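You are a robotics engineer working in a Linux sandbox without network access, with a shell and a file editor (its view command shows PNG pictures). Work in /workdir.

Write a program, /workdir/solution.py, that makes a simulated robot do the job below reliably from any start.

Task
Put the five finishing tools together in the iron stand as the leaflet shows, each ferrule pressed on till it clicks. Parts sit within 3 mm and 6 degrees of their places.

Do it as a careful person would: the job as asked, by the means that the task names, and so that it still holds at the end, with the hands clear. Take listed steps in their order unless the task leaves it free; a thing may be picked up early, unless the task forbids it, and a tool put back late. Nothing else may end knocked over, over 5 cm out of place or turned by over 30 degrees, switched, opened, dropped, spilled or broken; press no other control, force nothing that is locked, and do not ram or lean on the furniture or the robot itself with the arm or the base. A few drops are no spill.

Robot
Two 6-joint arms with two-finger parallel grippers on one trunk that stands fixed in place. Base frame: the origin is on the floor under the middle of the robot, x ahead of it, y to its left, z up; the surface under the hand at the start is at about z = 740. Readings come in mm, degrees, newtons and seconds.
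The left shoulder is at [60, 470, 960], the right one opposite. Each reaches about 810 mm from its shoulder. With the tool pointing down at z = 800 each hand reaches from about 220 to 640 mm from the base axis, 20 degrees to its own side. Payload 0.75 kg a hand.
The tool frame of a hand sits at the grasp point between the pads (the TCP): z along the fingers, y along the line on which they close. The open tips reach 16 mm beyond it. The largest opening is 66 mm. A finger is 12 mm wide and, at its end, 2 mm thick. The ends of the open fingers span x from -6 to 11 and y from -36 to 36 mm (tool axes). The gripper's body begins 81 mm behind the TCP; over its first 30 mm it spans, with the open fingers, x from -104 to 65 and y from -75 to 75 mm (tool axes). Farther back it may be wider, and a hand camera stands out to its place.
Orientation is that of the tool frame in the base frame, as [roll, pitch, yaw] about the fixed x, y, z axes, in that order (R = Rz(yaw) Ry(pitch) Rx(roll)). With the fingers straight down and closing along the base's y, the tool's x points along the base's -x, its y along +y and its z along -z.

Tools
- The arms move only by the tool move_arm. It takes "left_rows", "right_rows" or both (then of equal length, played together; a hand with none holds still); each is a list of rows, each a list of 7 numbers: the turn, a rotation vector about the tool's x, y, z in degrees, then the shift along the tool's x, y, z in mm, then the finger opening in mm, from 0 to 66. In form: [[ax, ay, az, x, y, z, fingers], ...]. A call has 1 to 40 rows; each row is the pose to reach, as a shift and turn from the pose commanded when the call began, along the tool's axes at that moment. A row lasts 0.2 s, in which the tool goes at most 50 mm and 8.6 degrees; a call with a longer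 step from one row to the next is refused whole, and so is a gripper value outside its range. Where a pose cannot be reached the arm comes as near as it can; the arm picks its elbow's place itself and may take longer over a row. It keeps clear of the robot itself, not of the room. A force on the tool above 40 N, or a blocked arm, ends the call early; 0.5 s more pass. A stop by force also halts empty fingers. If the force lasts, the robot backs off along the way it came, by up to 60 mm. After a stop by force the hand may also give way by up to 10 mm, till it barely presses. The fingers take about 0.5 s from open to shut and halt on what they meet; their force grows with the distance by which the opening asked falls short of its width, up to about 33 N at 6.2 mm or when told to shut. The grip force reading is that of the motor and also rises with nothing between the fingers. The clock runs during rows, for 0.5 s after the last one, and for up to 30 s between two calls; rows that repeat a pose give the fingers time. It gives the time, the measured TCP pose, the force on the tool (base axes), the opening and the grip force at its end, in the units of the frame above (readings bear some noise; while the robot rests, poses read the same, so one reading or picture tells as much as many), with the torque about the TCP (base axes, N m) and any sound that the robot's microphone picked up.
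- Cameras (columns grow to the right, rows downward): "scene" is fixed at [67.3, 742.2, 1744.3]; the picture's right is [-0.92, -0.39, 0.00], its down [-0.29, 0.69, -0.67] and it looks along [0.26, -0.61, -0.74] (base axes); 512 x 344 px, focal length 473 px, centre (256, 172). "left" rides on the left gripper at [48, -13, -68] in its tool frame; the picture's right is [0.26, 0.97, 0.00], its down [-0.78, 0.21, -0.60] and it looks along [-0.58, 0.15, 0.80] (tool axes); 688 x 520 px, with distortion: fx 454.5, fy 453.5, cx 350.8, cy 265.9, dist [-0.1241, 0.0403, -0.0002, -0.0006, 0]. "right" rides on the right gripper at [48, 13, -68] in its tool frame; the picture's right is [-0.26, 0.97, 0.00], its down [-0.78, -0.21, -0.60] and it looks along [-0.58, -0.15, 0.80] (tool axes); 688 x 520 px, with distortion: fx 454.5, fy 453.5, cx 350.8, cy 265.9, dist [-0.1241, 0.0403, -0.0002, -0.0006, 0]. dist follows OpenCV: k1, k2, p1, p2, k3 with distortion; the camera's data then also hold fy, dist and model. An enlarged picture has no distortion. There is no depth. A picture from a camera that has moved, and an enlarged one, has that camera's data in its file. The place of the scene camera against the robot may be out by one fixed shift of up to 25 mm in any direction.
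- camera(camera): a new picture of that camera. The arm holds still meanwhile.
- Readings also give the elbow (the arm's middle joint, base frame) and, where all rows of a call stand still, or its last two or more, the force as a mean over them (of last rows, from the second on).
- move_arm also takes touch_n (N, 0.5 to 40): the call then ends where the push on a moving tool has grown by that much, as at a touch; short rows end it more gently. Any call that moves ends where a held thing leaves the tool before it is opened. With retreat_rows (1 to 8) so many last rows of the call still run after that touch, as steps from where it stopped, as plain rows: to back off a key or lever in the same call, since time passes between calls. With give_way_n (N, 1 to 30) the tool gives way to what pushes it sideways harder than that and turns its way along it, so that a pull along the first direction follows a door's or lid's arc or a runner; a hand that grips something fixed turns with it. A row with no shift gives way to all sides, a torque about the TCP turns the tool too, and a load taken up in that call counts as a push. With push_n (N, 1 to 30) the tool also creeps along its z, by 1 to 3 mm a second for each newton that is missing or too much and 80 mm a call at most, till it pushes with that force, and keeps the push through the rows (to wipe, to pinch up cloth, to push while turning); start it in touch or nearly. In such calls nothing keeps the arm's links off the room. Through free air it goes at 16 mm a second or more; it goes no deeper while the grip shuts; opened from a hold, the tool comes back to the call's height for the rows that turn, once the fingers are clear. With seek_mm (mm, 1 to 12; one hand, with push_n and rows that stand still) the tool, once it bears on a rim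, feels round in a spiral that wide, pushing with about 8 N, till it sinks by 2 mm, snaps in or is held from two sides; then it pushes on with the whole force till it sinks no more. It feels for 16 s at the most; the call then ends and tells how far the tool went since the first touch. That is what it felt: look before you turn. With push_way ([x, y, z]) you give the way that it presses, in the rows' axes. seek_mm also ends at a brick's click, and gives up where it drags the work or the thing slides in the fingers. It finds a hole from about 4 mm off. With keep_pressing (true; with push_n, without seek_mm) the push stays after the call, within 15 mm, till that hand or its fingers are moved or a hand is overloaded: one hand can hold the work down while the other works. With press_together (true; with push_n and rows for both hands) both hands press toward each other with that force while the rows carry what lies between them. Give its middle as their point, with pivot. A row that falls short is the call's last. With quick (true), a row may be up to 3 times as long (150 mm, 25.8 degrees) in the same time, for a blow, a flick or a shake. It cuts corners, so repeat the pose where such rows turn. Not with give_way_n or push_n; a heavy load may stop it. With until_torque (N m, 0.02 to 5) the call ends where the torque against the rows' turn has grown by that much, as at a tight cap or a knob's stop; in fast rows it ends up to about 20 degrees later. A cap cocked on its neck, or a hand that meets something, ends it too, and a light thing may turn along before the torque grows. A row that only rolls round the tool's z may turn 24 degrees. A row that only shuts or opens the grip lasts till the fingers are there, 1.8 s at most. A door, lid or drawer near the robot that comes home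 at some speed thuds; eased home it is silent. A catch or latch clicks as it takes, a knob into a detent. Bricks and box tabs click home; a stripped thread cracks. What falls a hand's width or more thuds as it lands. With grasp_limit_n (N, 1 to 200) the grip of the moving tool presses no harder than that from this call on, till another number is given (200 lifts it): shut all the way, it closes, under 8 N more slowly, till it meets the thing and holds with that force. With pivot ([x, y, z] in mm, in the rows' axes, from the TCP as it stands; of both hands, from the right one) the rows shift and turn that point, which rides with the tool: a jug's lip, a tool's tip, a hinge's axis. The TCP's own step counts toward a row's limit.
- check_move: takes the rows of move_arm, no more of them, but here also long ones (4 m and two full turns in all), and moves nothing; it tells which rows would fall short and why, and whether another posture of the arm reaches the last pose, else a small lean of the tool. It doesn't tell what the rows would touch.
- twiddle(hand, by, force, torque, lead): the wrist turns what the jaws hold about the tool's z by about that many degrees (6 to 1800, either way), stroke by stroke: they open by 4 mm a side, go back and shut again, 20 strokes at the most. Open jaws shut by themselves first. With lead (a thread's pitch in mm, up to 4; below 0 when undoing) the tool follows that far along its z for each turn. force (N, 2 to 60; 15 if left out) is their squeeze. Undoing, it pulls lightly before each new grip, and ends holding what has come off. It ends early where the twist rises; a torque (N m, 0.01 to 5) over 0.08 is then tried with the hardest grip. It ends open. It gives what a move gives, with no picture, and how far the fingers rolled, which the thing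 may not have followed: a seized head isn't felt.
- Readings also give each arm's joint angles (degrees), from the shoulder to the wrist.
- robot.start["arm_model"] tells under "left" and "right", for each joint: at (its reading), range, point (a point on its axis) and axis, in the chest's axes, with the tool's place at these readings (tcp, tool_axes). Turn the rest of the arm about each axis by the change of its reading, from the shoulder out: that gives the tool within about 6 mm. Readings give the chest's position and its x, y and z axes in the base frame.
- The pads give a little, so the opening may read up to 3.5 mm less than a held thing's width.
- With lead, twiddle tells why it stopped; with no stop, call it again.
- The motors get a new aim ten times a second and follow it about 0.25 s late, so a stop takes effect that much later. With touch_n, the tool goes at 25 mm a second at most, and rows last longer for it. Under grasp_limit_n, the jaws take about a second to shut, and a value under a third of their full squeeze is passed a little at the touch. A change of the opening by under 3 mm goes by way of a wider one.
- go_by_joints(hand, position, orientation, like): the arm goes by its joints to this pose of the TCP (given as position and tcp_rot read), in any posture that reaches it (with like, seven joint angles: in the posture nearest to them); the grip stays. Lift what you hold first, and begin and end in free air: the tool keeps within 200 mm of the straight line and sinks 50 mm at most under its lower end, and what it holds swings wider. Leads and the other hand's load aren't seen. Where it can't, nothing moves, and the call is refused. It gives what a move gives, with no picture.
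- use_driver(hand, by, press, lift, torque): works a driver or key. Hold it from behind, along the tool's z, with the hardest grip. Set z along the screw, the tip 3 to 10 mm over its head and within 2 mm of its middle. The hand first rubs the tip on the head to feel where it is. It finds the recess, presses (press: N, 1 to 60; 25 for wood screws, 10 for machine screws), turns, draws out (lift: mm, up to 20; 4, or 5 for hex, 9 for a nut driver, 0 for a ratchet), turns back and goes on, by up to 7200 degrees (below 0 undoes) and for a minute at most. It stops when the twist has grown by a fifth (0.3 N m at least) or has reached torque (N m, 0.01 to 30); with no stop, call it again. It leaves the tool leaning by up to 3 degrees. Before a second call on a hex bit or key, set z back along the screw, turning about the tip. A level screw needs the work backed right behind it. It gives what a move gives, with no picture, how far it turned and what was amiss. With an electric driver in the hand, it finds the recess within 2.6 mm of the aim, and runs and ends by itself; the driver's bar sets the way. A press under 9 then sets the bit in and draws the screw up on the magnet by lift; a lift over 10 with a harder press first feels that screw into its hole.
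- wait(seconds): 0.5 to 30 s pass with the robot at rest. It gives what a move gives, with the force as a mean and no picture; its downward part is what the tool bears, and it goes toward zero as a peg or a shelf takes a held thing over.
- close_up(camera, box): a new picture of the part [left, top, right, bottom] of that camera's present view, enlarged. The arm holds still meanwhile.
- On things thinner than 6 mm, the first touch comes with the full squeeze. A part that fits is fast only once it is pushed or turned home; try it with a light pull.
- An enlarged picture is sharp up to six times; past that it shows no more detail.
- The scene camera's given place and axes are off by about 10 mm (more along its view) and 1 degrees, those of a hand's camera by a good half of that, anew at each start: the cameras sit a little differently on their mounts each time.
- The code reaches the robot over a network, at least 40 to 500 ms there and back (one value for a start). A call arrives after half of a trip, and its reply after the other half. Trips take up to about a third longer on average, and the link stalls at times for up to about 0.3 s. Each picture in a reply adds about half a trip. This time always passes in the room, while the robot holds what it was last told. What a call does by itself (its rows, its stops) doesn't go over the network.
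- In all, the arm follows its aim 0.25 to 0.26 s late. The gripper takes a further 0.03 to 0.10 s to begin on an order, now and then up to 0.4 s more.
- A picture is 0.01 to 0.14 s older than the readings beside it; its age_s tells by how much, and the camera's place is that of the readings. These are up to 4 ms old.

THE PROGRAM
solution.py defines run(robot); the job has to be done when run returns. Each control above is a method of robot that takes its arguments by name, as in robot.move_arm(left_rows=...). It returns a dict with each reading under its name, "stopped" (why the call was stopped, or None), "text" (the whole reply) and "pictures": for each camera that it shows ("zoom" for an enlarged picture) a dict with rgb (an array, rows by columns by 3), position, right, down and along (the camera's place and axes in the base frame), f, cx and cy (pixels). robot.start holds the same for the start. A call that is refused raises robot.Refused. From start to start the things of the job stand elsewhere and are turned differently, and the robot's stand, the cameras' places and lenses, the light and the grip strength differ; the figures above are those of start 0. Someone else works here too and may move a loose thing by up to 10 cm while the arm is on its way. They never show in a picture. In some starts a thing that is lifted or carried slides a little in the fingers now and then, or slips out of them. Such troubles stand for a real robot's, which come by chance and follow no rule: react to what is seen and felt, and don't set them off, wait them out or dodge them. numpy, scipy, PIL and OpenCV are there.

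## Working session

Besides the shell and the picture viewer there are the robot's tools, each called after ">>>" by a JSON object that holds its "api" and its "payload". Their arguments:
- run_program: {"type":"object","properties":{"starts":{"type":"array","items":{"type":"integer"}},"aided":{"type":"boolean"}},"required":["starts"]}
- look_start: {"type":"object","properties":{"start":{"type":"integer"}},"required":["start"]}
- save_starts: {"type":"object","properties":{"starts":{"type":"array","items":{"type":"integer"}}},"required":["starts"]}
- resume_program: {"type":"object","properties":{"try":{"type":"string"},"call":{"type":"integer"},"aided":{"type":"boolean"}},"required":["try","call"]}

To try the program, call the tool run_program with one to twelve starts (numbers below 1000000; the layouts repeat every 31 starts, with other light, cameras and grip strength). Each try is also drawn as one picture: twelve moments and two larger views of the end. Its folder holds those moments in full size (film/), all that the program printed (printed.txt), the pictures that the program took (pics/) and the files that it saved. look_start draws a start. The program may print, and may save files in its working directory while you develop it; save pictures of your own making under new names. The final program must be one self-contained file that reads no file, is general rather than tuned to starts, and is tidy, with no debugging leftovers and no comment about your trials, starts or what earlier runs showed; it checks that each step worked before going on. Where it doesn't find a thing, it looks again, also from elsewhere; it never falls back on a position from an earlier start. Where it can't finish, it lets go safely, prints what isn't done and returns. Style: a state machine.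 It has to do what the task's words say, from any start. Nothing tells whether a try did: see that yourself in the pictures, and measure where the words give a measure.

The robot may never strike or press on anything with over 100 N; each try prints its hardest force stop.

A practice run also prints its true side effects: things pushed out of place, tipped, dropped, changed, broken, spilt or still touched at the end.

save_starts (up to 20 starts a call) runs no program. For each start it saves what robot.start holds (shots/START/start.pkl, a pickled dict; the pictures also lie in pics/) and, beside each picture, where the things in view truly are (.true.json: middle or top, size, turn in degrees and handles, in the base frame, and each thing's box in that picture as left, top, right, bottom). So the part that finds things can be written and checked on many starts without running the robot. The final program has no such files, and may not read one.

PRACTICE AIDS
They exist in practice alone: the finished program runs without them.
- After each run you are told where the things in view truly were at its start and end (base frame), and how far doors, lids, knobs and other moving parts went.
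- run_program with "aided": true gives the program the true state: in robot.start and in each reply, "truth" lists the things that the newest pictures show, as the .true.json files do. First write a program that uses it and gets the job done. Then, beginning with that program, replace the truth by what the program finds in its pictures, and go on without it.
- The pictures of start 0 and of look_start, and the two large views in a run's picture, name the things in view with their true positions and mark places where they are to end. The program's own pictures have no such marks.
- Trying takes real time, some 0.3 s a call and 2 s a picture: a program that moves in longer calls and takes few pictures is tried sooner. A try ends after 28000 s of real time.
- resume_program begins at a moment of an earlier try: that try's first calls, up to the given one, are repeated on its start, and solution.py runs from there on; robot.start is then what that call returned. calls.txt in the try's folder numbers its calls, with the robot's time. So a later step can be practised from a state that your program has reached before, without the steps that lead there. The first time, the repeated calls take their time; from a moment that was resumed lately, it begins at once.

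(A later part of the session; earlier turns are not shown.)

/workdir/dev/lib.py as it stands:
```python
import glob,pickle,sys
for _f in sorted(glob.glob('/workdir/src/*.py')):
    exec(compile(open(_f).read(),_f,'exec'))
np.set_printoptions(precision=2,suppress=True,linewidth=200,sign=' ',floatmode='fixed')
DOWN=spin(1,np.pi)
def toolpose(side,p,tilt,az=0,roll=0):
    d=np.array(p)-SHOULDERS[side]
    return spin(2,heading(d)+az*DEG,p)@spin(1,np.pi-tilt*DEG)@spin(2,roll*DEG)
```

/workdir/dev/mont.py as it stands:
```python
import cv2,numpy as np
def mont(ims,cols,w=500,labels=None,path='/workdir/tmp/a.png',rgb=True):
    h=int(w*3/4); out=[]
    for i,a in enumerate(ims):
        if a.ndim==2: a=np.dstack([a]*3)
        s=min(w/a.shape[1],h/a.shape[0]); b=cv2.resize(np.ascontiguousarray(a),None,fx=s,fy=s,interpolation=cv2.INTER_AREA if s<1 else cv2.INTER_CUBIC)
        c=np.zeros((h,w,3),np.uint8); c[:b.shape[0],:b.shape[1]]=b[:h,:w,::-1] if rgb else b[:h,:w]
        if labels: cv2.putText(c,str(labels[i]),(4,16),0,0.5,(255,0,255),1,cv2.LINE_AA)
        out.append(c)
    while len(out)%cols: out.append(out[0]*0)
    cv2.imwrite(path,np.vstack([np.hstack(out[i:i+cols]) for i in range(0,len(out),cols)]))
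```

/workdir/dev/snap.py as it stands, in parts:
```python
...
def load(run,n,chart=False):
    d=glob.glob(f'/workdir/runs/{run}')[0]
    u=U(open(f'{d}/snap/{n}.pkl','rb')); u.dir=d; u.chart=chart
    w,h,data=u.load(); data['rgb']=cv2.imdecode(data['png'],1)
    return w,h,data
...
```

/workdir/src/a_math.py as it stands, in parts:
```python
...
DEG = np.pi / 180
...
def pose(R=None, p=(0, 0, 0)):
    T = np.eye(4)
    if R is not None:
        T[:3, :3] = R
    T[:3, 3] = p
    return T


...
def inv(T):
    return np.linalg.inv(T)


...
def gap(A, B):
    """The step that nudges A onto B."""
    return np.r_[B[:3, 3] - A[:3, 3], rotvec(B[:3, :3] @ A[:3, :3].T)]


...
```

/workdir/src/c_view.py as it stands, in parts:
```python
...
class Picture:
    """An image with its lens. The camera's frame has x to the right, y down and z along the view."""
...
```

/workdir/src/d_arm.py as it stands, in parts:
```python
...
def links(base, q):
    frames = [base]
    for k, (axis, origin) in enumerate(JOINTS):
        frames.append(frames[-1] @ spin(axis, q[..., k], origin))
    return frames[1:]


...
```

```bash
cd /workdir; cat > tmp/t1.py <<'E'
import sys; sys.path.insert(0,'dev')
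from snap import *
for run,ns in (('019_start9',[1,5,30,60,100,390,391,392,393,394,395,396,397,398,416]),('019_start0',[1,5,20,40,60,61,62,63,80,100,101,102,130,160,200])):
  for n in ns:
    w,h,d=load(run,n); r=h.reply
    v=lambda k:np.array(r[f'{h.side}_{k}'],float)
    coarse=np.delete(v('joint angles'),2)*h.signs*DEG
    A=links(h.base,coarse)[-1]; B=pose(Rotation.from_euler('xyz',v('tcp_rot')*DEG).as_matrix(),v('position'))
    g=gap(A,B); M=inv(B)@Picture(d).given
    print(n,h.side[0],'fk',g[:3],g[3:]/DEG,'mount',M[:3,3],gap(h.given_mount,M)[3:]/DEG,'gm',h.given_mount[:3,3],(coarse/DEG).round().astype(int))
E
OMP_NUM_THREADS=1 python tmp/t1.py
```

```text
1 l fk [-0.08 -0.03  0.22] [-0.04 -0.06 -0.04] mount [ 48.93 -13.79 -68.11] [-0.01  0.01  0.06] gm [ 49.03 -12.96 -68.27] [-44  39  47  -6 100 -10]
5 l fk [ 0.33  0.22  0.09] [-0.07 -0.01  0.14] mount [ 49.15 -13.02 -68.54] [-0.01 -0.01  0.10] gm [ 49.03 -12.96 -68.27] [-39  39  46  -3  92 -30]
30 r fk [ 0.02  0.11 -0.00] [-0.02  0.02  0.00] mount [ 46.77  13.57 -67.38] [-0.02 -0.12  0.02] gm [ 48.53  11.68 -68.13] [  42   45   74   17   84 -140]
60 l fk [ 0.19 -0.16  0.30] [-0.11 -0.07  0.10] mount [ 48.71 -13.55 -68.87] [-0.00  0.04  0.07] gm [ 49.03 -12.96 -68.27] [-38  42  68   1  57 -16]
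100 l fk [-0.28 -0.40  0.21] [-0.02 -0.02  0.01] mount [ 48.63 -13.38 -68.40] [ 0.02  0.01  0.01] gm [ 49.03 -12.96 -68.27] [-37  39  73  -1  52  -9]
390 r fk [-0.10 -0.37 -0.65] [-0.11  0.05 -0.03] mount [ 46.81  11.52 -68.27] [ 0.04 -0.13  0.02] gm [ 48.53  11.68 -68.13] [  67   51   59   15   48  147]
391 r fk [ 0.43 -0.07  0.12] [-0.01 -0.00 -0.10] mount [ 47.00  11.52 -68.34] [ 0.02 -0.12  0.03] gm [ 48.53  11.68 -68.13] [  67   58   53   15   48  147]
392 r fk [ 0.26  0.06  0.04] [ 0.02  0.03 -0.06] mount [ 46.85  11.61 -68.54] [ 0.03 -0.15  0.03] gm [ 48.53  11.68 -68.13] [  68   58   50   13   50  149]
393 r fk [ 0.26 -0.03 -0.10] [-0.03  0.01 -0.01] mount [ 46.46  11.79 -67.99] [ 0.02 -0.14  0.04] gm [ 48.53  11.68 -68.13] [  42   45   59   12   53  154]
394 r fk [ 0.38 -0.40 -0.28] [ 0.02  0.09 -0.06] mount [ 46.64  11.94 -68.51] [-0.04 -0.13  0.01] gm [ 48.53  11.68 -68.13] [  42   46   60   12   51  154]
395 r fk [ 0.06 -0.30  0.16] [-0.02  0.08 -0.09] mount [ 46.70  12.24 -68.74] [-0.09 -0.08 -0.04] gm [ 48.53  11.68 -68.13] [  42   46   59   12   51  153]
396 r fk [ 0.07 -0.24 -0.46] [-0.03  0.02 -0.10] mount [ 46.53  12.08 -68.73] [ 0.02 -0.16 -0.02] gm [ 48.53  11.68 -68.13] [  42   46   60   11   51  154]
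397 r fk [ 0.07 -0.11 -0.20] [ 0.02  0.03 -0.06] mount [ 46.77  11.94 -68.59] [-0.03 -0.15 -0.02] gm [ 48.53  11.68 -68.13] [  42   46   60   12   51  154]
398 r fk [-0.37 -0.05 -0.40] [-0.17  0.04 -0.02] mount [ 46.65  12.00 -68.45] [ 0.06 -0.09 -0.03] gm [ 48.53  11.68 -68.13] [  42   46   60   12   51  155]
416 r fk [-0.03  0.11  0.73] [ 0.08 -0.06 -0.06] mount [ 46.87  11.96 -68.35] [ 0.03 -0.18 -0.01] gm [ 48.53  11.68 -68.13] [  42   43   68   16   42  152]
1 l fk [ 0.00  0.27 -0.07] [-0.02  0.04  0.10] mount [ 48.33 -13.47 -68.13] [-0.01  0.04  0.11] gm [ 48.45 -12.83 -68.04] [-44  38  48  -6  99 -10]
5 l fk [-0.23 -0.07 -0.19] [-0.06  0.00  0.03] mount [ 47.78 -13.54 -68.30] [-0.00  0.08  0.05] gm [ 48.45 -12.83 -68.04] [-31  43  40  -8  98   8]
20 r fk [-0.13  0.23  0.14] [ 0.03 -0.01  0.01] mount [ 47.83  11.92 -67.84] [-0.03  0.02  0.04] gm [ 48.04  11.84 -67.81] [  35   22   77   17  102   47]
40 l fk [ 0.04  0.13  0.05] [-0.02 -0.04  0.10] mount [ 48.65 -12.93 -68.36] [-0.02  0.03  0.09] gm [ 48.45 -12.83 -68.04] [-54  -2 123  12  51 -61]
60 r fk [-0.36  0.44 -0.32] [ 0.06  0.00  0.02] mount [ 48.34  12.53 -68.40] [-0.02  0.07 -0.01] gm [ 48.04  11.84 -67.81] [ 41  43  62   0  57   9]
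61 r fk [-0.22  0.06  0.45] [-0.04 -0.09  0.05] mount [ 48.24  12.50 -67.65] [-0.06  0.09 -0.01] gm [ 48.04  11.84 -67.81] [ 41  48  57   2  61   7]
62 r fk [-0.26  0.32  0.50] [ 0.07 -0.06 -0.01] mount [ 48.47  12.20 -67.88] [-0.00  0.17  0.02] gm [ 48.04  11.84 -67.81] [ 41  48  57   2  61   8]
63 r fk [-0.20 -0.22 -0.12] [-0.02  0.07 -0.06] mount [ 48.11  12.29 -67.99] [-0.03  0.04  0.02] gm [ 48.04  11.84 -67.81] [ 41  43  60   2  63  10]
80 l fk [ 0.03 -0.18  0.01] [ 0.04 -0.04  0.03] mount [ 47.20 -11.53 -67.99] [-0.05  0.08  0.06] gm [ 48.45 -12.83 -68.04] [ -39   45   58   -7   65 -154]
100 l fk [ 0.07 -0.12  0.18] [ 0.03  0.03 -0.01] mount [ 46.69 -12.00 -68.58] [ 0.01  0.08  0.02] gm [ 48.45 -12.83 -68.04] [-47  48  56   6  57 158]
101 l fk [ 0.10 -0.10  0.43] [-0.11  0.01  0.12] mount [ 46.92 -12.12 -68.62] [ 0.00  0.00  0.04] gm [ 48.45 -12.83 -68.04] [-47  48  56   7  56 156]
102 l fk [-0.27 -0.29 -0.42] [ 0.05  0.10 -0.01] mount [ 46.78 -12.08 -68.66] [-0.01  0.06  0.03] gm [ 48.45 -12.83 -68.04] [-47  47  58   7  55 157]
130 l fk [ 0.12  0.75 -0.75] [ 0.05  0.11  0.15] mount [ 47.05 -11.72 -68.65] [-0.04  0.04  0.08] gm [ 48.45 -12.83 -68.04] [-47  44  63   7  49 160]
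160 r fk [ 0.32 -0.01 -0.05] [ 0.01 -0.03 -0.03] mount [ 48.97  12.58 -68.11] [-0.07  0.09  0.01] gm [ 48.04  11.84 -67.81] [ 54  29  98   9  41   1]
200 l fk [ 0.14  0.48 -0.67] [-0.03  0.03  0.04] mount [ 47.44 -12.06 -69.02] [ 0.08 -0.01  0.09] gm [ 48.45 -12.83 -68.04] [-67  50  70  76  57  70]
```

```bash
cd /workdir; awk '{gsub(/\[/,"",$1); if ($1+0>=36 && $1+0<=260) print}' runs/019_start9/log.txt | cut -c1-170 | head -70
```

```text
36 t64 c18] pic21 zoom r ring:0.75/2.1
36 t64 c19] ident ring [ 522.3 -263.5 749.8] st0.68 ri0.75 ba0.57 cr0.69 tr0.62 | 3.9 4.5 3.3 4.0 3.5
38 t69 c19] pic22 wide r stan:0.88/0.1 red:0.86/0.1 cros:0.79/0.1 ring:0.73/1.0 ferr:0.57/0.1 ferr:0.81/0.6
39 t69 c20] pic23 zoom r ring:0.71/0.4
39 t69 c20] ident ring [ 522.1 -263.9 748.2] st0.49 ri0.70 ba0.50 cr0.54 tr0.45 | 6.6 8.6 5.6 7.1 5.6
41 t73 c20] pic24 wide r stan:0.71/0.3 bar:0.80/0.3 star:0.71/0.3 cros:0.70/0.4 ferr:0.70/0.3 ferr:0.75/0.3
41 t73 c21] FIND_STAND
41 t73 c21] CHOOSE
41 t73 c23] PICK cross[568.7 -18.9 748.1] right cost 11.0 lean 106 cant 0 FETCH
42 t79 c23] travel miss [-0.0 -0.8 1.6 0.2 -0.7 -0.4] [ 36.8 53.7 57.5 17.7 39.8 -16.8]
43 t79 c23] pic25 wide r stan:0.84/0.0 red:0.91/0.0 cros:0.84/0.2 ferr:0.82/0.0
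44 t79 c23] pic26 zoom r stan:0.99/0.0 cros:0.72/0.1 ferr:0.91/0.0
44 t79 c23] ident cross [568.6 -18.8 748.3] st0.68 ri0.69 ba0.73 cr0.76 tr0.49 | 11.1 12.1 8.2 13.1 8.8
47 t83 c23] pic27 wide r stan:0.95/0.0 red:0.92/0.0 cros:0.81/0.1 ferr:0.82/0.0
52 t89 c24] steer True 3 [ 0.6 -0.6 0.4 0.9 1.0 0.3]
54 t91 c24] width 11.7
56 t94 c24] WEIGH_UP
57 t94 c24] pic28 zoom r stan:1.00/0.0 cros*:0.73/2.2 ferr:0.94/0.0
57 t94 c24] ident cross [565.2 -19.5 782.5] st0.69 ri0.61 ba0.70 cr0.69 tr0.59 | 15.2 15.8 11.5 17.2 12.2
57 t94 c24] RELAY
57 t94 c25] set down [ 345.0 -135.0 742.5]
59 t102 c25] pic29 wide r cros*:0.74/2.6
62 t106 c25] press 5.2 went 1.8 [ -1.1 -0.4 -22.0 -0.2 0.1 0.5] F [-4.6 -4.7 7.5]
63 t107 c25] press 3.5 went 0.6 [ -0.4 -0.6 -21.4 -0.5 -0.2 -0.2] F [-4.1 -3.6 7.1]
64 t108 c25] press 3.0 went 0.0 [ -0.3 -0.6 -21.4 -0.5 -0.2 -0.2] F [-2.0 -2.9 7.1]
70 t115 c25] pic30 wide r tria:0.74/0.8 cros:0.86/2.5
70 t115 c25] CHOOSE
70 t115 c27] PICK ferrule[570.3 64.5 746.7] left cost 9.5 lean 22 cant 0 FETCH
73 t129 c27] pic31 wide l stan:0.99/0.0 ferr:0.83/0.0
75 t131 c27] pic32 wide l stan:0.99/0.0 ferr:0.77/0.0
84 t139 c28] steer False 8 [ 0.0 -0.2 -1.4 0.3 0.2 0.2]
86 t141 c28] width 18.5
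88 t145 c28] WEIGH_UP
89 t145 c28] pic33 wide l ferr*:0.50/2.2
89 t145 c28] RELAY
89 t145 c28] set down [260.0 -75.0 740.0]
91 t151 c28] pic34 wide l tria:0.99/0.2 ferr*:0.55/2.5
95 t156 c29] press 3.2 went 1.8 [ 0.3 0.5 -19.9 -0.0 -0.7 -0.0] F [-1.5 1.4 3.9]
96 t157 c29] press 1.4 went 0.6 [ 0.3 -0.0 -19.3 -0.3 -0.1 0.5] F [ 1.3 -0.6 -1.8]
102 t164 c29] pic35 wide l tria:0.75/0.5 ferr:0.71/1.5
102 t164 c30] CHOOSE
102 t164 c32] PICK red handle[551.4 188.9 785.0] left cost 0.0 lean 11 cant 0 slot
105 t172 c32] pic36 wide l red:0.81/0.0
108 t175 c32] pic37 wide l stan:1.00/0.0 red:0.77/0.0
119 t186 c32] steer False 8 [-1.4 -0.1 1.5 -0.2 0.6 0.0]
121 t188 c32] width 22.3
123 t192 c32] WEIGH_UP
124 t192 c33] pic38 wide l red*:0.70/1.6
124 t192 c33] turn cost 0.0 lean 12 cant 1 pinch at [ 0.5 -0.1 54.5]
124 t192 c33] FIT the red tool's handle
126 t195 c33] pic39 wide l stan:0.78/0.0 red*:0.61/1.2
131 t198 c34] pic40 zoom l stan:0.86/0.0 red*:0.56/3.9
143 t208 c34] steer False 12 [-0.4 0.2 -1.4 -1.0 -1.8 -0.3]
144 t208 c34] pic41 zoom l stan:0.87/0.0 red*:0.53/0.7
156 t217 c34] steer False 12 [ 0.2 0.4 -1.7 -0.3 -2.2 -4.6]
157 t217 c34] pic42 zoom l stan:0.92/0.0 red*:0.54/0.8
159 t219 c34] press 3.0 went -0.0 [-0.7 0.7 0.5 -0.5 -2.2 -4.1] F [-8.2 6.2 4.4]
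160 t220 c34] press 3.0 went 0.3 [-1.9 1.2 0.8 -0.4 -2.0 -3.8] F [-6.3 3.5 4.1]
173 t230 c34] steer False 12 [ 0.0 -0.4 1.1 -0.5 -2.3 -5.2]
174 t230 c34] pic43 zoom l stan:0.91/0.0 red*:0.57/0.7
186 t239 c34] steer False 12 [ 0.4 -0.8 0.6 -1.2 -2.1 -1.8]
187 t239 c34] pic44 zoom l stan:0.86/0.0 red*:0.57/0.8
199 t249 c34] steer False 12 [-0.4 0.6 -0.8 -0.7 -2.3 -4.4]
200 t249 c35] pic45 zoom l stan:0.92/0.0 red*:0.56/0.6
202 t250 c35] press 3.0 went 0.0 [-0.9 0.4 0.9 -1.0 -2.4 -4.2] F [-11.1 9.7 3.7]
203 t251 c35] press 3.0 went 0.0 [-0.9 0.6 0.9 -0.9 -2.4 -4.3] F [-11.4 8.6 4.3]
216 t261 c35] steer False 12 [ 0.0 -0.3 -0.3 -1.1 -2.4 -3.4]
217 t261 c35] pic46 zoom l stan:0.88/0.0 red*:0.57/0.4
229 t271 c35] steer False 12 [-0.0 0.2 -0.8 -1.5 -2.3 -0.4]
230 t271 c35] pic47 zoom l stan:0.86/0.0 red*:0.57/0.6
```

```bash
cd /workdir; export OMP_NUM_THREADS=1; python dev/snap.py 019_start9 33 34 38 39 40 42
```

```text
(no output)
```

View /workdir/tmp/a.png

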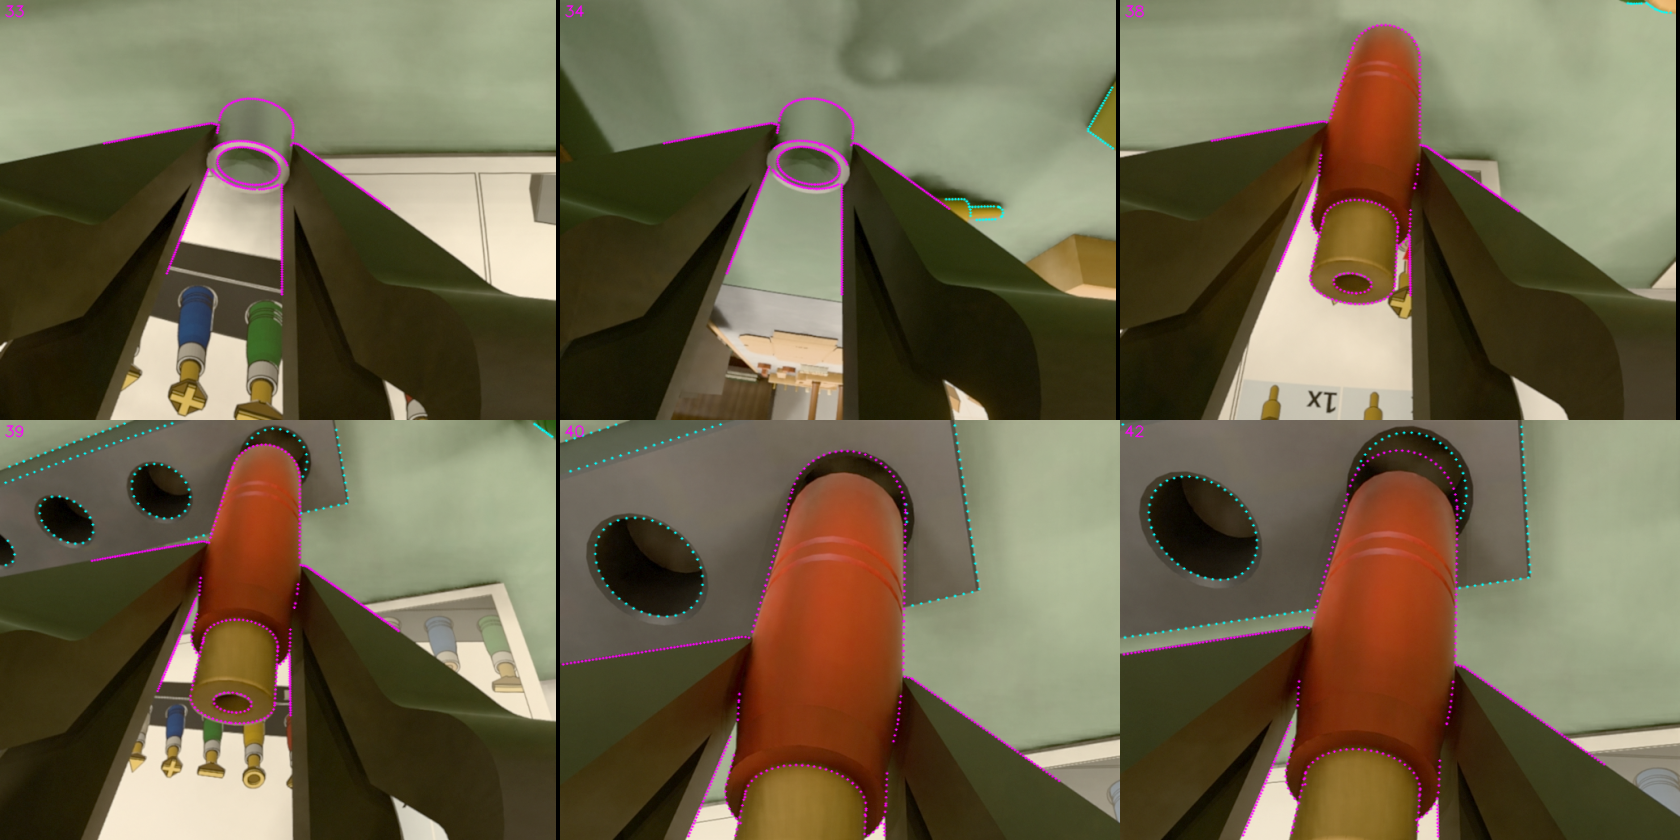

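```bash
cd /workdir; export OMP_NUM_THREADS=1; awk '{gsub(/\[/,"",$1); if ($1+0>=1503 && $1+0<=1520 || $1+0>=1694 && $1+0<=1757|| $1+0>=1275 && $1+0<=1372) print}' runs/019_start0/log.txt | cut -c1-170 | grep -v "ident\|WEIGH\|CHOOSE" | head -90
```

```text
1275 t1238 c86] pic159 zoom r stan:0.52/0.0 whit^:0.64/1.0 ferr^:0.94/0.1
1275 t1238 c86] fault the white tool's ferrule None [ 0.0 0.0 -1.2 0.3 -0.7 130.9]
1275 t1238 c87] PICK star[327.3 -51.2 748.7] right cost 2.4 lean 66f cant 0 slot
1277 t1246 c87] pic160 wide r stan:0.63/0.0 yell^:0.81/0.4 red^:0.77/0.2 star:0.72/0.3
1278 t1246 c88] pic161 zoom r star:0.73/0.1
1282 t1251 c88] pic162 wide r star:0.76/0.0
1288 t1258 c88] steer True 3 [-0.5 0.2 -0.8 -0.3 0.7 0.3]
1290 t1260 c89] width 11.5
1293 t1263 c89] pic163 zoom r star*:0.57/2.4
1293 t1263 c89] turn cost 2.1 lean 64f cant 0 pinch at [ 0.0 -0.0 28.0]
1293 t1263 c89] FIT the red tool's star
1295 t1271 c90] pic164 wide r red^:0.86/0.2 star*:0.66/1.0 ferr^:0.93/0.2
1299 t1278 c93] pic165 zoom r red^:0.87/0.1 star*:0.63/1.9 ferr^:0.92/0.1
1305 t1284 c93] steer True 6 [-0.0 -0.3 -0.3 -0.7 -0.0 -0.5]
1306 t1284 c93] pic166 zoom r red^:0.86/0.0 star*:0.64/1.6 ferr^:0.92/0.0
1312 t1288 c93] steer True 6 [ 0.3 0.3 -0.0 -0.7 -0.4 -0.4]
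1313 t1288 c94] pic167 zoom r stan:0.62/0.0 red^:0.84/0.1 star*:0.63/1.6 ferr^:0.90/0.1
1315 t1290 c94] press 3.0 went 0.6 [-0.2 0.1 1.9 -0.6 -0.0 -0.6] F [ -9.6 -18.5 4.1]
1316 t1291 c94] press 3.0 went 0.3 [-0.2 0.9 2.2 -0.1 -0.1 -0.6] F [-0.5 -1.4 -1.9]
1327 t1300 c94] steer True 10 [-0.2 -0.1 0.9 -0.3 -0.3 -0.7]
1328 t1300 c94] pic168 zoom r stan:0.62/0.0 red^:0.87/0.0 star*:0.64/1.7 ferr^:0.92/0.0
1340 t1310 c94] steer False 12 [-0.9 1.6 0.0 -1.2 0.8 -0.6]
1341 t1310 c94] pic169 zoom r stan:0.73/0.0 red^:0.79/0.1 star*:0.64/1.6 ferr^:0.85/0.1
1353 t1320 c94] steer False 12 [ 0.5 0.9 0.2 -0.3 -0.1 -0.9]
1354 t1320 c95] pic170 zoom r stan:0.63/0.0 red^:0.85/0.0 star*:0.63/1.5 ferr^:0.88/0.0
1355 t1321 c95] SEAT
1356 t1322 c95] press 5.0 went -0.5 [ 0.1 -1.3 -16.8 -1.2 0.7 -1.5] F [-2.1 -2.8 3.6]
1357 t1322 c95] press 7.0 went 9.7 [-0.3 1.0 -7.1 -1.3 -1.0 -1.9] F [ 7.1 15.1 -6.6]
1358 t1323 c95] press 7.0 went 2.8 [ 0.2 -0.3 -4.4 -1.9 -0.6 -2.4] F [3.4 5.5 1.5]
1359 t1324 c95] press 7.0 went 1.7 [ 0.5 -0.8 -2.7 -2.3 -0.5 -2.6] F [2.2 6.2 1.0]
1360 t1325 c95] press 7.0 went -1.2 [-0.2 -1.1 -3.9 -2.4 -0.0 -2.6] F [0.8 1.6 3.7]
1361 t1326 c95] press 9.0 went 2.8 [-0.3 -0.4 -1.1 -2.2 0.1 -2.6] F [-2.8 -6.7 3.7]
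1362 t1326 c95] press 7.6 went -0.3 [-0.5 -1.5 -1.3 -2.8 0.4 -2.7] F [1.5 3.4 2.4]
1363 t1327 c95] press 9.8 went 0.3 [-1.0 -1.3 -1.0 -2.5 0.6 -2.8] F [ -7.4 -14.3 7.6]
1369 t1335 c95] CHECK
1370 t1335 c95] pic171 wide r stan:0.74/0.0 red^:0.73/2.1 star^:0.67/0.3 ferr^:0.80/1.0
1371 t1335 c98] pic172 zoom r stan:0.71/0.1 red^:0.73/1.1 star^:0.65/0.3 ferr^:0.87/0.2
1371 t1335 c98] fault the red tool's star None [ 0.2 -0.1 1.2 0.7 -0.2 -141.1]
1371 t1335 c98] PICK ring[417.7 198.7 747.8] left cost 2.7 lean 65f cant 0 slot
1503 t1507 c111] pic200 zoom l stan:0.69/1.3 blue^:0.61/0.6 whit^:0.88/0.1 bar^:0.60/2.8 cros^:0.72/0.3 ferr^:0.93/0.1 ferr^:0.86/0.1 ferr^:0.86/0.1
1503 t1507 c111] fault the blue tool's cross None [ 0.4 0.1 1.3 -0.6 -1.4 88.5]
1503 t1507 c111] PICK triangle[ 341.9 -215.4 747.6] right cost 4.9 lean 88 cant 0 slot
1506 t1519 c112] pic201 wide r tria:0.76/1.1
1507 t1519 c112] pic202 zoom r tria:0.62/0.3
1509 t1521 c112] pic203 wide r tria:0.72/0.1
1513 t1526 c113] steer True 1 [ 0.1 0.3 0.9 -0.0 -0.2 0.2]
1515 t1528 c113] width 11.5
1518 t1531 c113] pic204 zoom r tria*:0.63/1.2
1518 t1531 c113] turn cost inf lean 88 cant -0 pinch at [ 0.3 -2.3 29.4]
1518 t1531 c113] RELAY
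1518 t1531 c114] turn cost inf lean 88 cant -0 pinch at [ 0.3 -2.3 29.4]
1518 t1531 c114] set down [254.4 -90.0 745.9]
1520 t1535 c114] pic205 wide r tria*:0.63/1.4
1694 t1721 c128] pic236 wide r stan:0.70/0.5 tria:0.71/2.6
1694 t1721 c129] PICK triangle[273.3 -77.2 750.2] right cost 3.9 lean 87 cant 0 slot
1696 t1723 c129] pic237 wide r stan:0.66/0.8 tria:0.71/0.5
1697 t1723 c129] pic238 zoom r tria:0.62/0.1
1701 t1727 c129] pic239 wide r tria:0.67/0.1
1705 t1731 c129] steer True 1 [ 0.2 0.0 -0.7 0.2 -0.2 0.1]
1707 t1733 c129] width 11.4
1710 t1737 c130] pic240 zoom r tria*:0.61/1.0
1710 t1737 c130] turn cost 4.0 lean 87 cant -0 pinch at [ 0.2 0.0 27.3]
1710 t1737 c130] FIT the white tool's triangle
1712 t1743 c130] pic241 wide r tria*:0.68/2.4 cros^:0.72/0.0
1716 t1747 c131] pic242 zoom r whit^:0.79/0.2 tria*:0.67/1.8 bar^:0.58/2.5 star^:0.82/0.5 cros^:0.58/0.2 ring^:0.67/1.8 ferr^:0.62/0.4
1728 t1756 c131] steer False 12 [ 0.2 0.5 0.1 -1.0 0.1 2.5]
1729 t1756 c131] pic243 zoom r tria*:0.66/1.7 bar^:0.71/0.1 cros^:0.76/0.2 ring^:0.76/0.1 ferr^:0.86/0.1
1741 t1766 c131] steer False 12 [ 0.0 0.0 -0.4 -0.9 0.6 2.9]
1742 t1766 c131] pic244 zoom r tria*:0.65/1.8 bar^:0.73/0.1 cros^:0.76/0.1 ring^:0.77/0.0 ferr^:0.86/0.1
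1744 t1768 c131] press 3.0 went 5.5 [ 1.3 -0.5 7.2 0.6 -0.2 3.6] F [ 2.0 0.9 -4.5]
1744 t1768 c131] SEAT
1745 t1769 c131] press 5.0 went 4.1 [ 1.0 0.8 -8.7 1.8 -0.5 3.8] F [-1.9 -2.1 -0.1]
1746 t1770 c131] press 5.0 went 5.1 [ 0.5 1.4 -3.6 0.7 -0.0 1.9] F [-6.6 -3.8 5.1]
1747 t1770 c131] press 5.0 went 4.1 [ 0.4 0.2 0.5 1.6 -0.5 2.9] F [ 4.6 1.6 -3.6]
1748 t1771 c131] press 2.5 went 0.1 [ 0.2 0.3 0.6 1.7 -0.6 2.9] F [ 0.6 -0.2 0.6]
1754 t1779 c131] CHECK
1755 t1779 c132] pic245 wide r whit^:0.72/0.9 tria^:0.73/1.3 bar^:0.73/0.3 star^:0.67/3.1 cros^:0.78/0.1 ring^:0.70/0.7 ferr^:0.85/1.1 ferr^:0.71/0.6 ferr^:0.83/0.2
1756 t1779 c133] pic246 zoom r whit^:0.81/1.5 tria^:0.63/0.2 bar^:0.66/0.1 cros^:0.76/0.0 ring^:0.68/0.9 ferr^:0.93/0.0 ferr^:0.71/0.0 ferr^:0.96/0.1
1756 t1779 c133] fault the white tool's triangle out [ 3.0 4.6 1.0 0.9 3.7 -124.1]
1756 t1779 c133] forget triangle [508.4 -70.4 846.9]
1756 t1779 c133] SEARCH ["the white tool's triangle"]
```

```bash
cd /workdir; export OMP_NUM_THREADS=1; python dev/snap.py 019_start0 161 167 172 202 204 238 243 245 246
```

```text
(no output)
```

View /workdir/tmp/a.png

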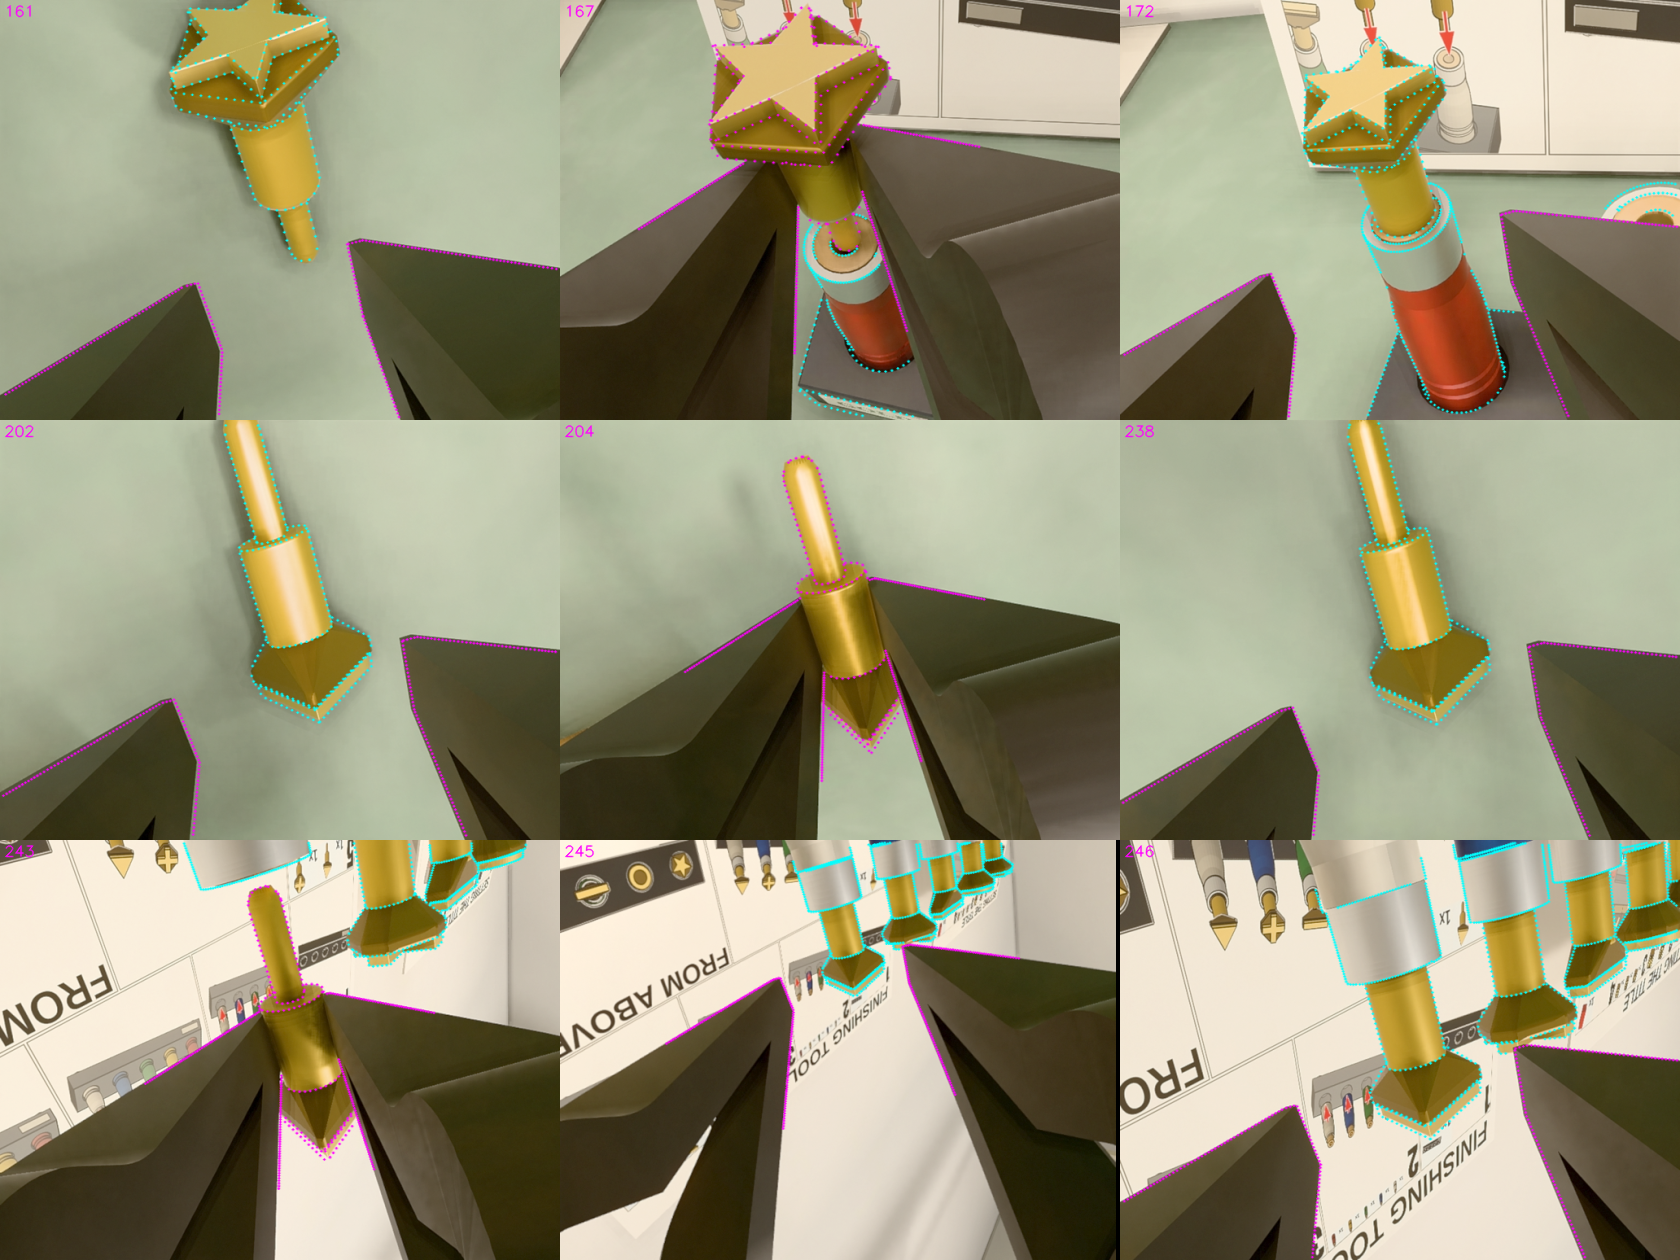

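```bash
cd /workdir; export OMP_NUM_THREADS=1; cat > tmp/t2.py <<'E'
import sys; sys.path.insert(0,'dev')
from snap import *
def raw(run,n,box,g=.6):
    w,h,d=load(run,n); a=d['rgb'][box[1]:box[3],box[0]:box[2]]
    return (255*(a/255.)**g).astype(np.uint8)
mont([raw('019_start9',40,(160,250,520,520)),raw('019_start9',38,(320,200,440,390)),raw('019_start9',396,(240,150,480,330)),raw('019_start0',246,(230,200,530,400)),raw('019_start0',167,(160,0,430,220)),raw('019_start0',167,(250,220,450,400)),raw('019_start0',238,(260,200,500,390)),raw('019_start0',161,(180,0,450,200)),raw('019_start0',172,(200,200,500,520))],3,560)
E
python tmp/t2.py
```

```text
(no output)
```

View /workdir/tmp/a.png

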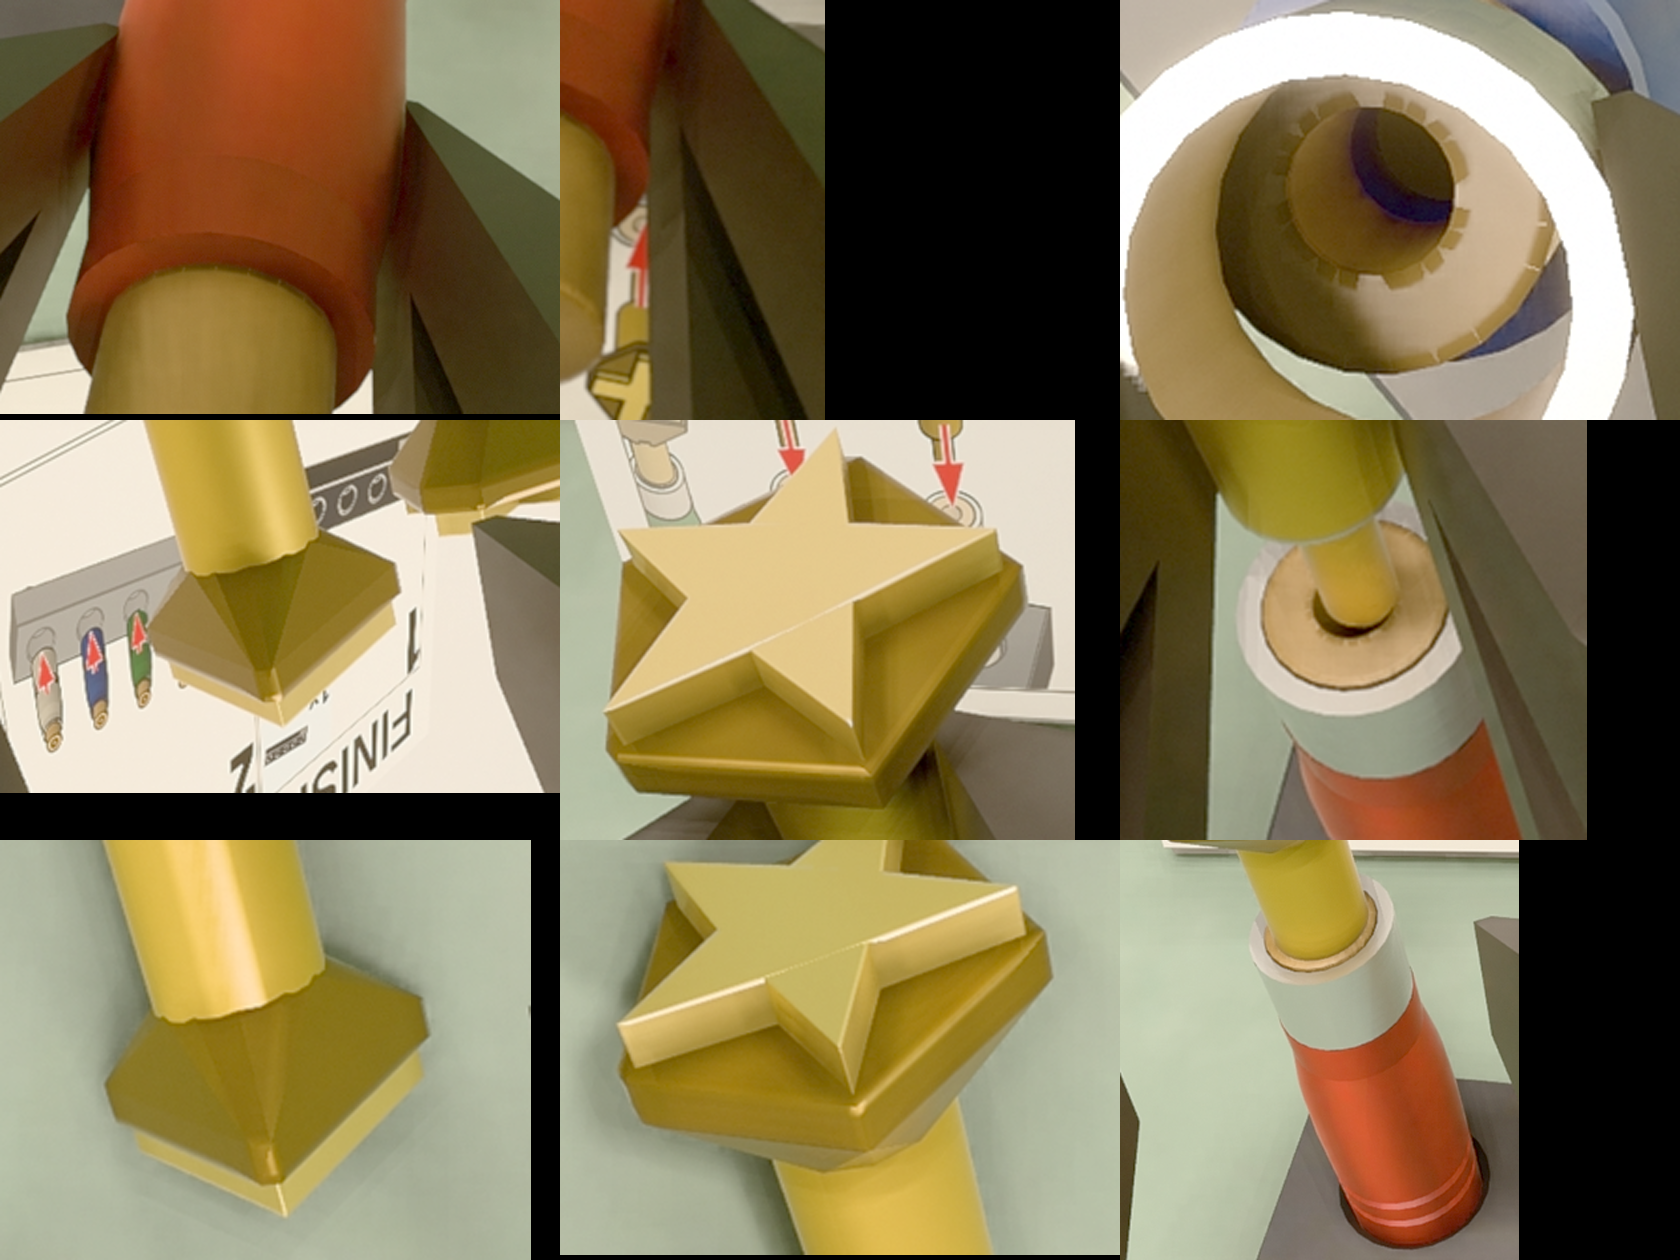

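```bash
cd /workdir; ls -lt dev | head -50; ls runs; for r in 013 014 015 016; do ls runs/${r}_* | head -12; done
```

```text
total 184
-rw-r--r-- 1 agent agent  1485 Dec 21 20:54 snap.py
-rw-r--r-- 1 agent agent 10378 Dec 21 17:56 mock.py
-rw-r--r-- 1 agent agent  4416 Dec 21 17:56 devlog.py
-rw-r--r-- 1 agent agent   708 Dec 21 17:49 t3.py
-rw-r--r-- 1 agent agent   536 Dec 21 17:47 t2.py
-rw-r--r-- 1 agent agent   607 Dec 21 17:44 t1.py
-rw-r--r-- 1 agent agent  1874 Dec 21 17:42 t_find.py
-rw-r--r-- 1 agent agent  1956 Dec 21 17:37 t_mos.py
-rw-r--r-- 1 agent agent  3134 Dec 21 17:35 t_col.py
-rw-r--r-- 1 agent agent  2112 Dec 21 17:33 t_track.py
-rw-r--r-- 1 agent agent   284 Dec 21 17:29 data.py
-rw-r--r-- 1 agent agent  2914 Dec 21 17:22 feas.py
drwxr-xr-x 2 agent agent  4096 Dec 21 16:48 __pycache__
-rw-r--r-- 1 agent agent  2766 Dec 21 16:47 exp.py
-rw-r--r-- 1 agent agent   377 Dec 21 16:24 lib.py
-rw-r--r-- 1 agent agent  4525 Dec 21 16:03 shapes_p.py
-rw-r--r-- 1 agent agent  1526 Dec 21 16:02 cal0.py
-rw-r--r-- 1 agent agent  5713 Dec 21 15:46 ba.py
-rw-r--r-- 1 agent agent   693 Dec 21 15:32 mont.py
-rw-r--r-- 1 agent agent  3672 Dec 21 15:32 base.py
-rw-r--r-- 1 agent agent  1129 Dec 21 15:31 kin0.py
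-rw-r--r-- 1 agent agent 76099 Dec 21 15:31 layouts.pkl
-rw-r--r-- 1 agent agent  1581 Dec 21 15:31 stats.py
003_start0
004_start2
005_start0
006_start0
006_start18
006_start7
007_start0
008_start0
009_start0
009_start2
010_start0
011_start0
012_start0
013_start0
014_start0
015_start0
016_start0
017_start1
017_start11
017_start17
017_start18
017_start19
017_start23
017_start27
017_start30
017_start4
017_start6
017_start7
017_start9
018_start0
018_start9
019_start0
019_start9
calls.txt
film
film.png
pics
printed.txt
solution.py
calls.txt
film
film.png
out.pkl
pics
printed.txt
solution.py
calls.txt
film
film.png
out.pkl
pics
printed.txt
solution.py
calls.txt
film
film.png
out.pkl
pics
printed.txt
solution.py
```

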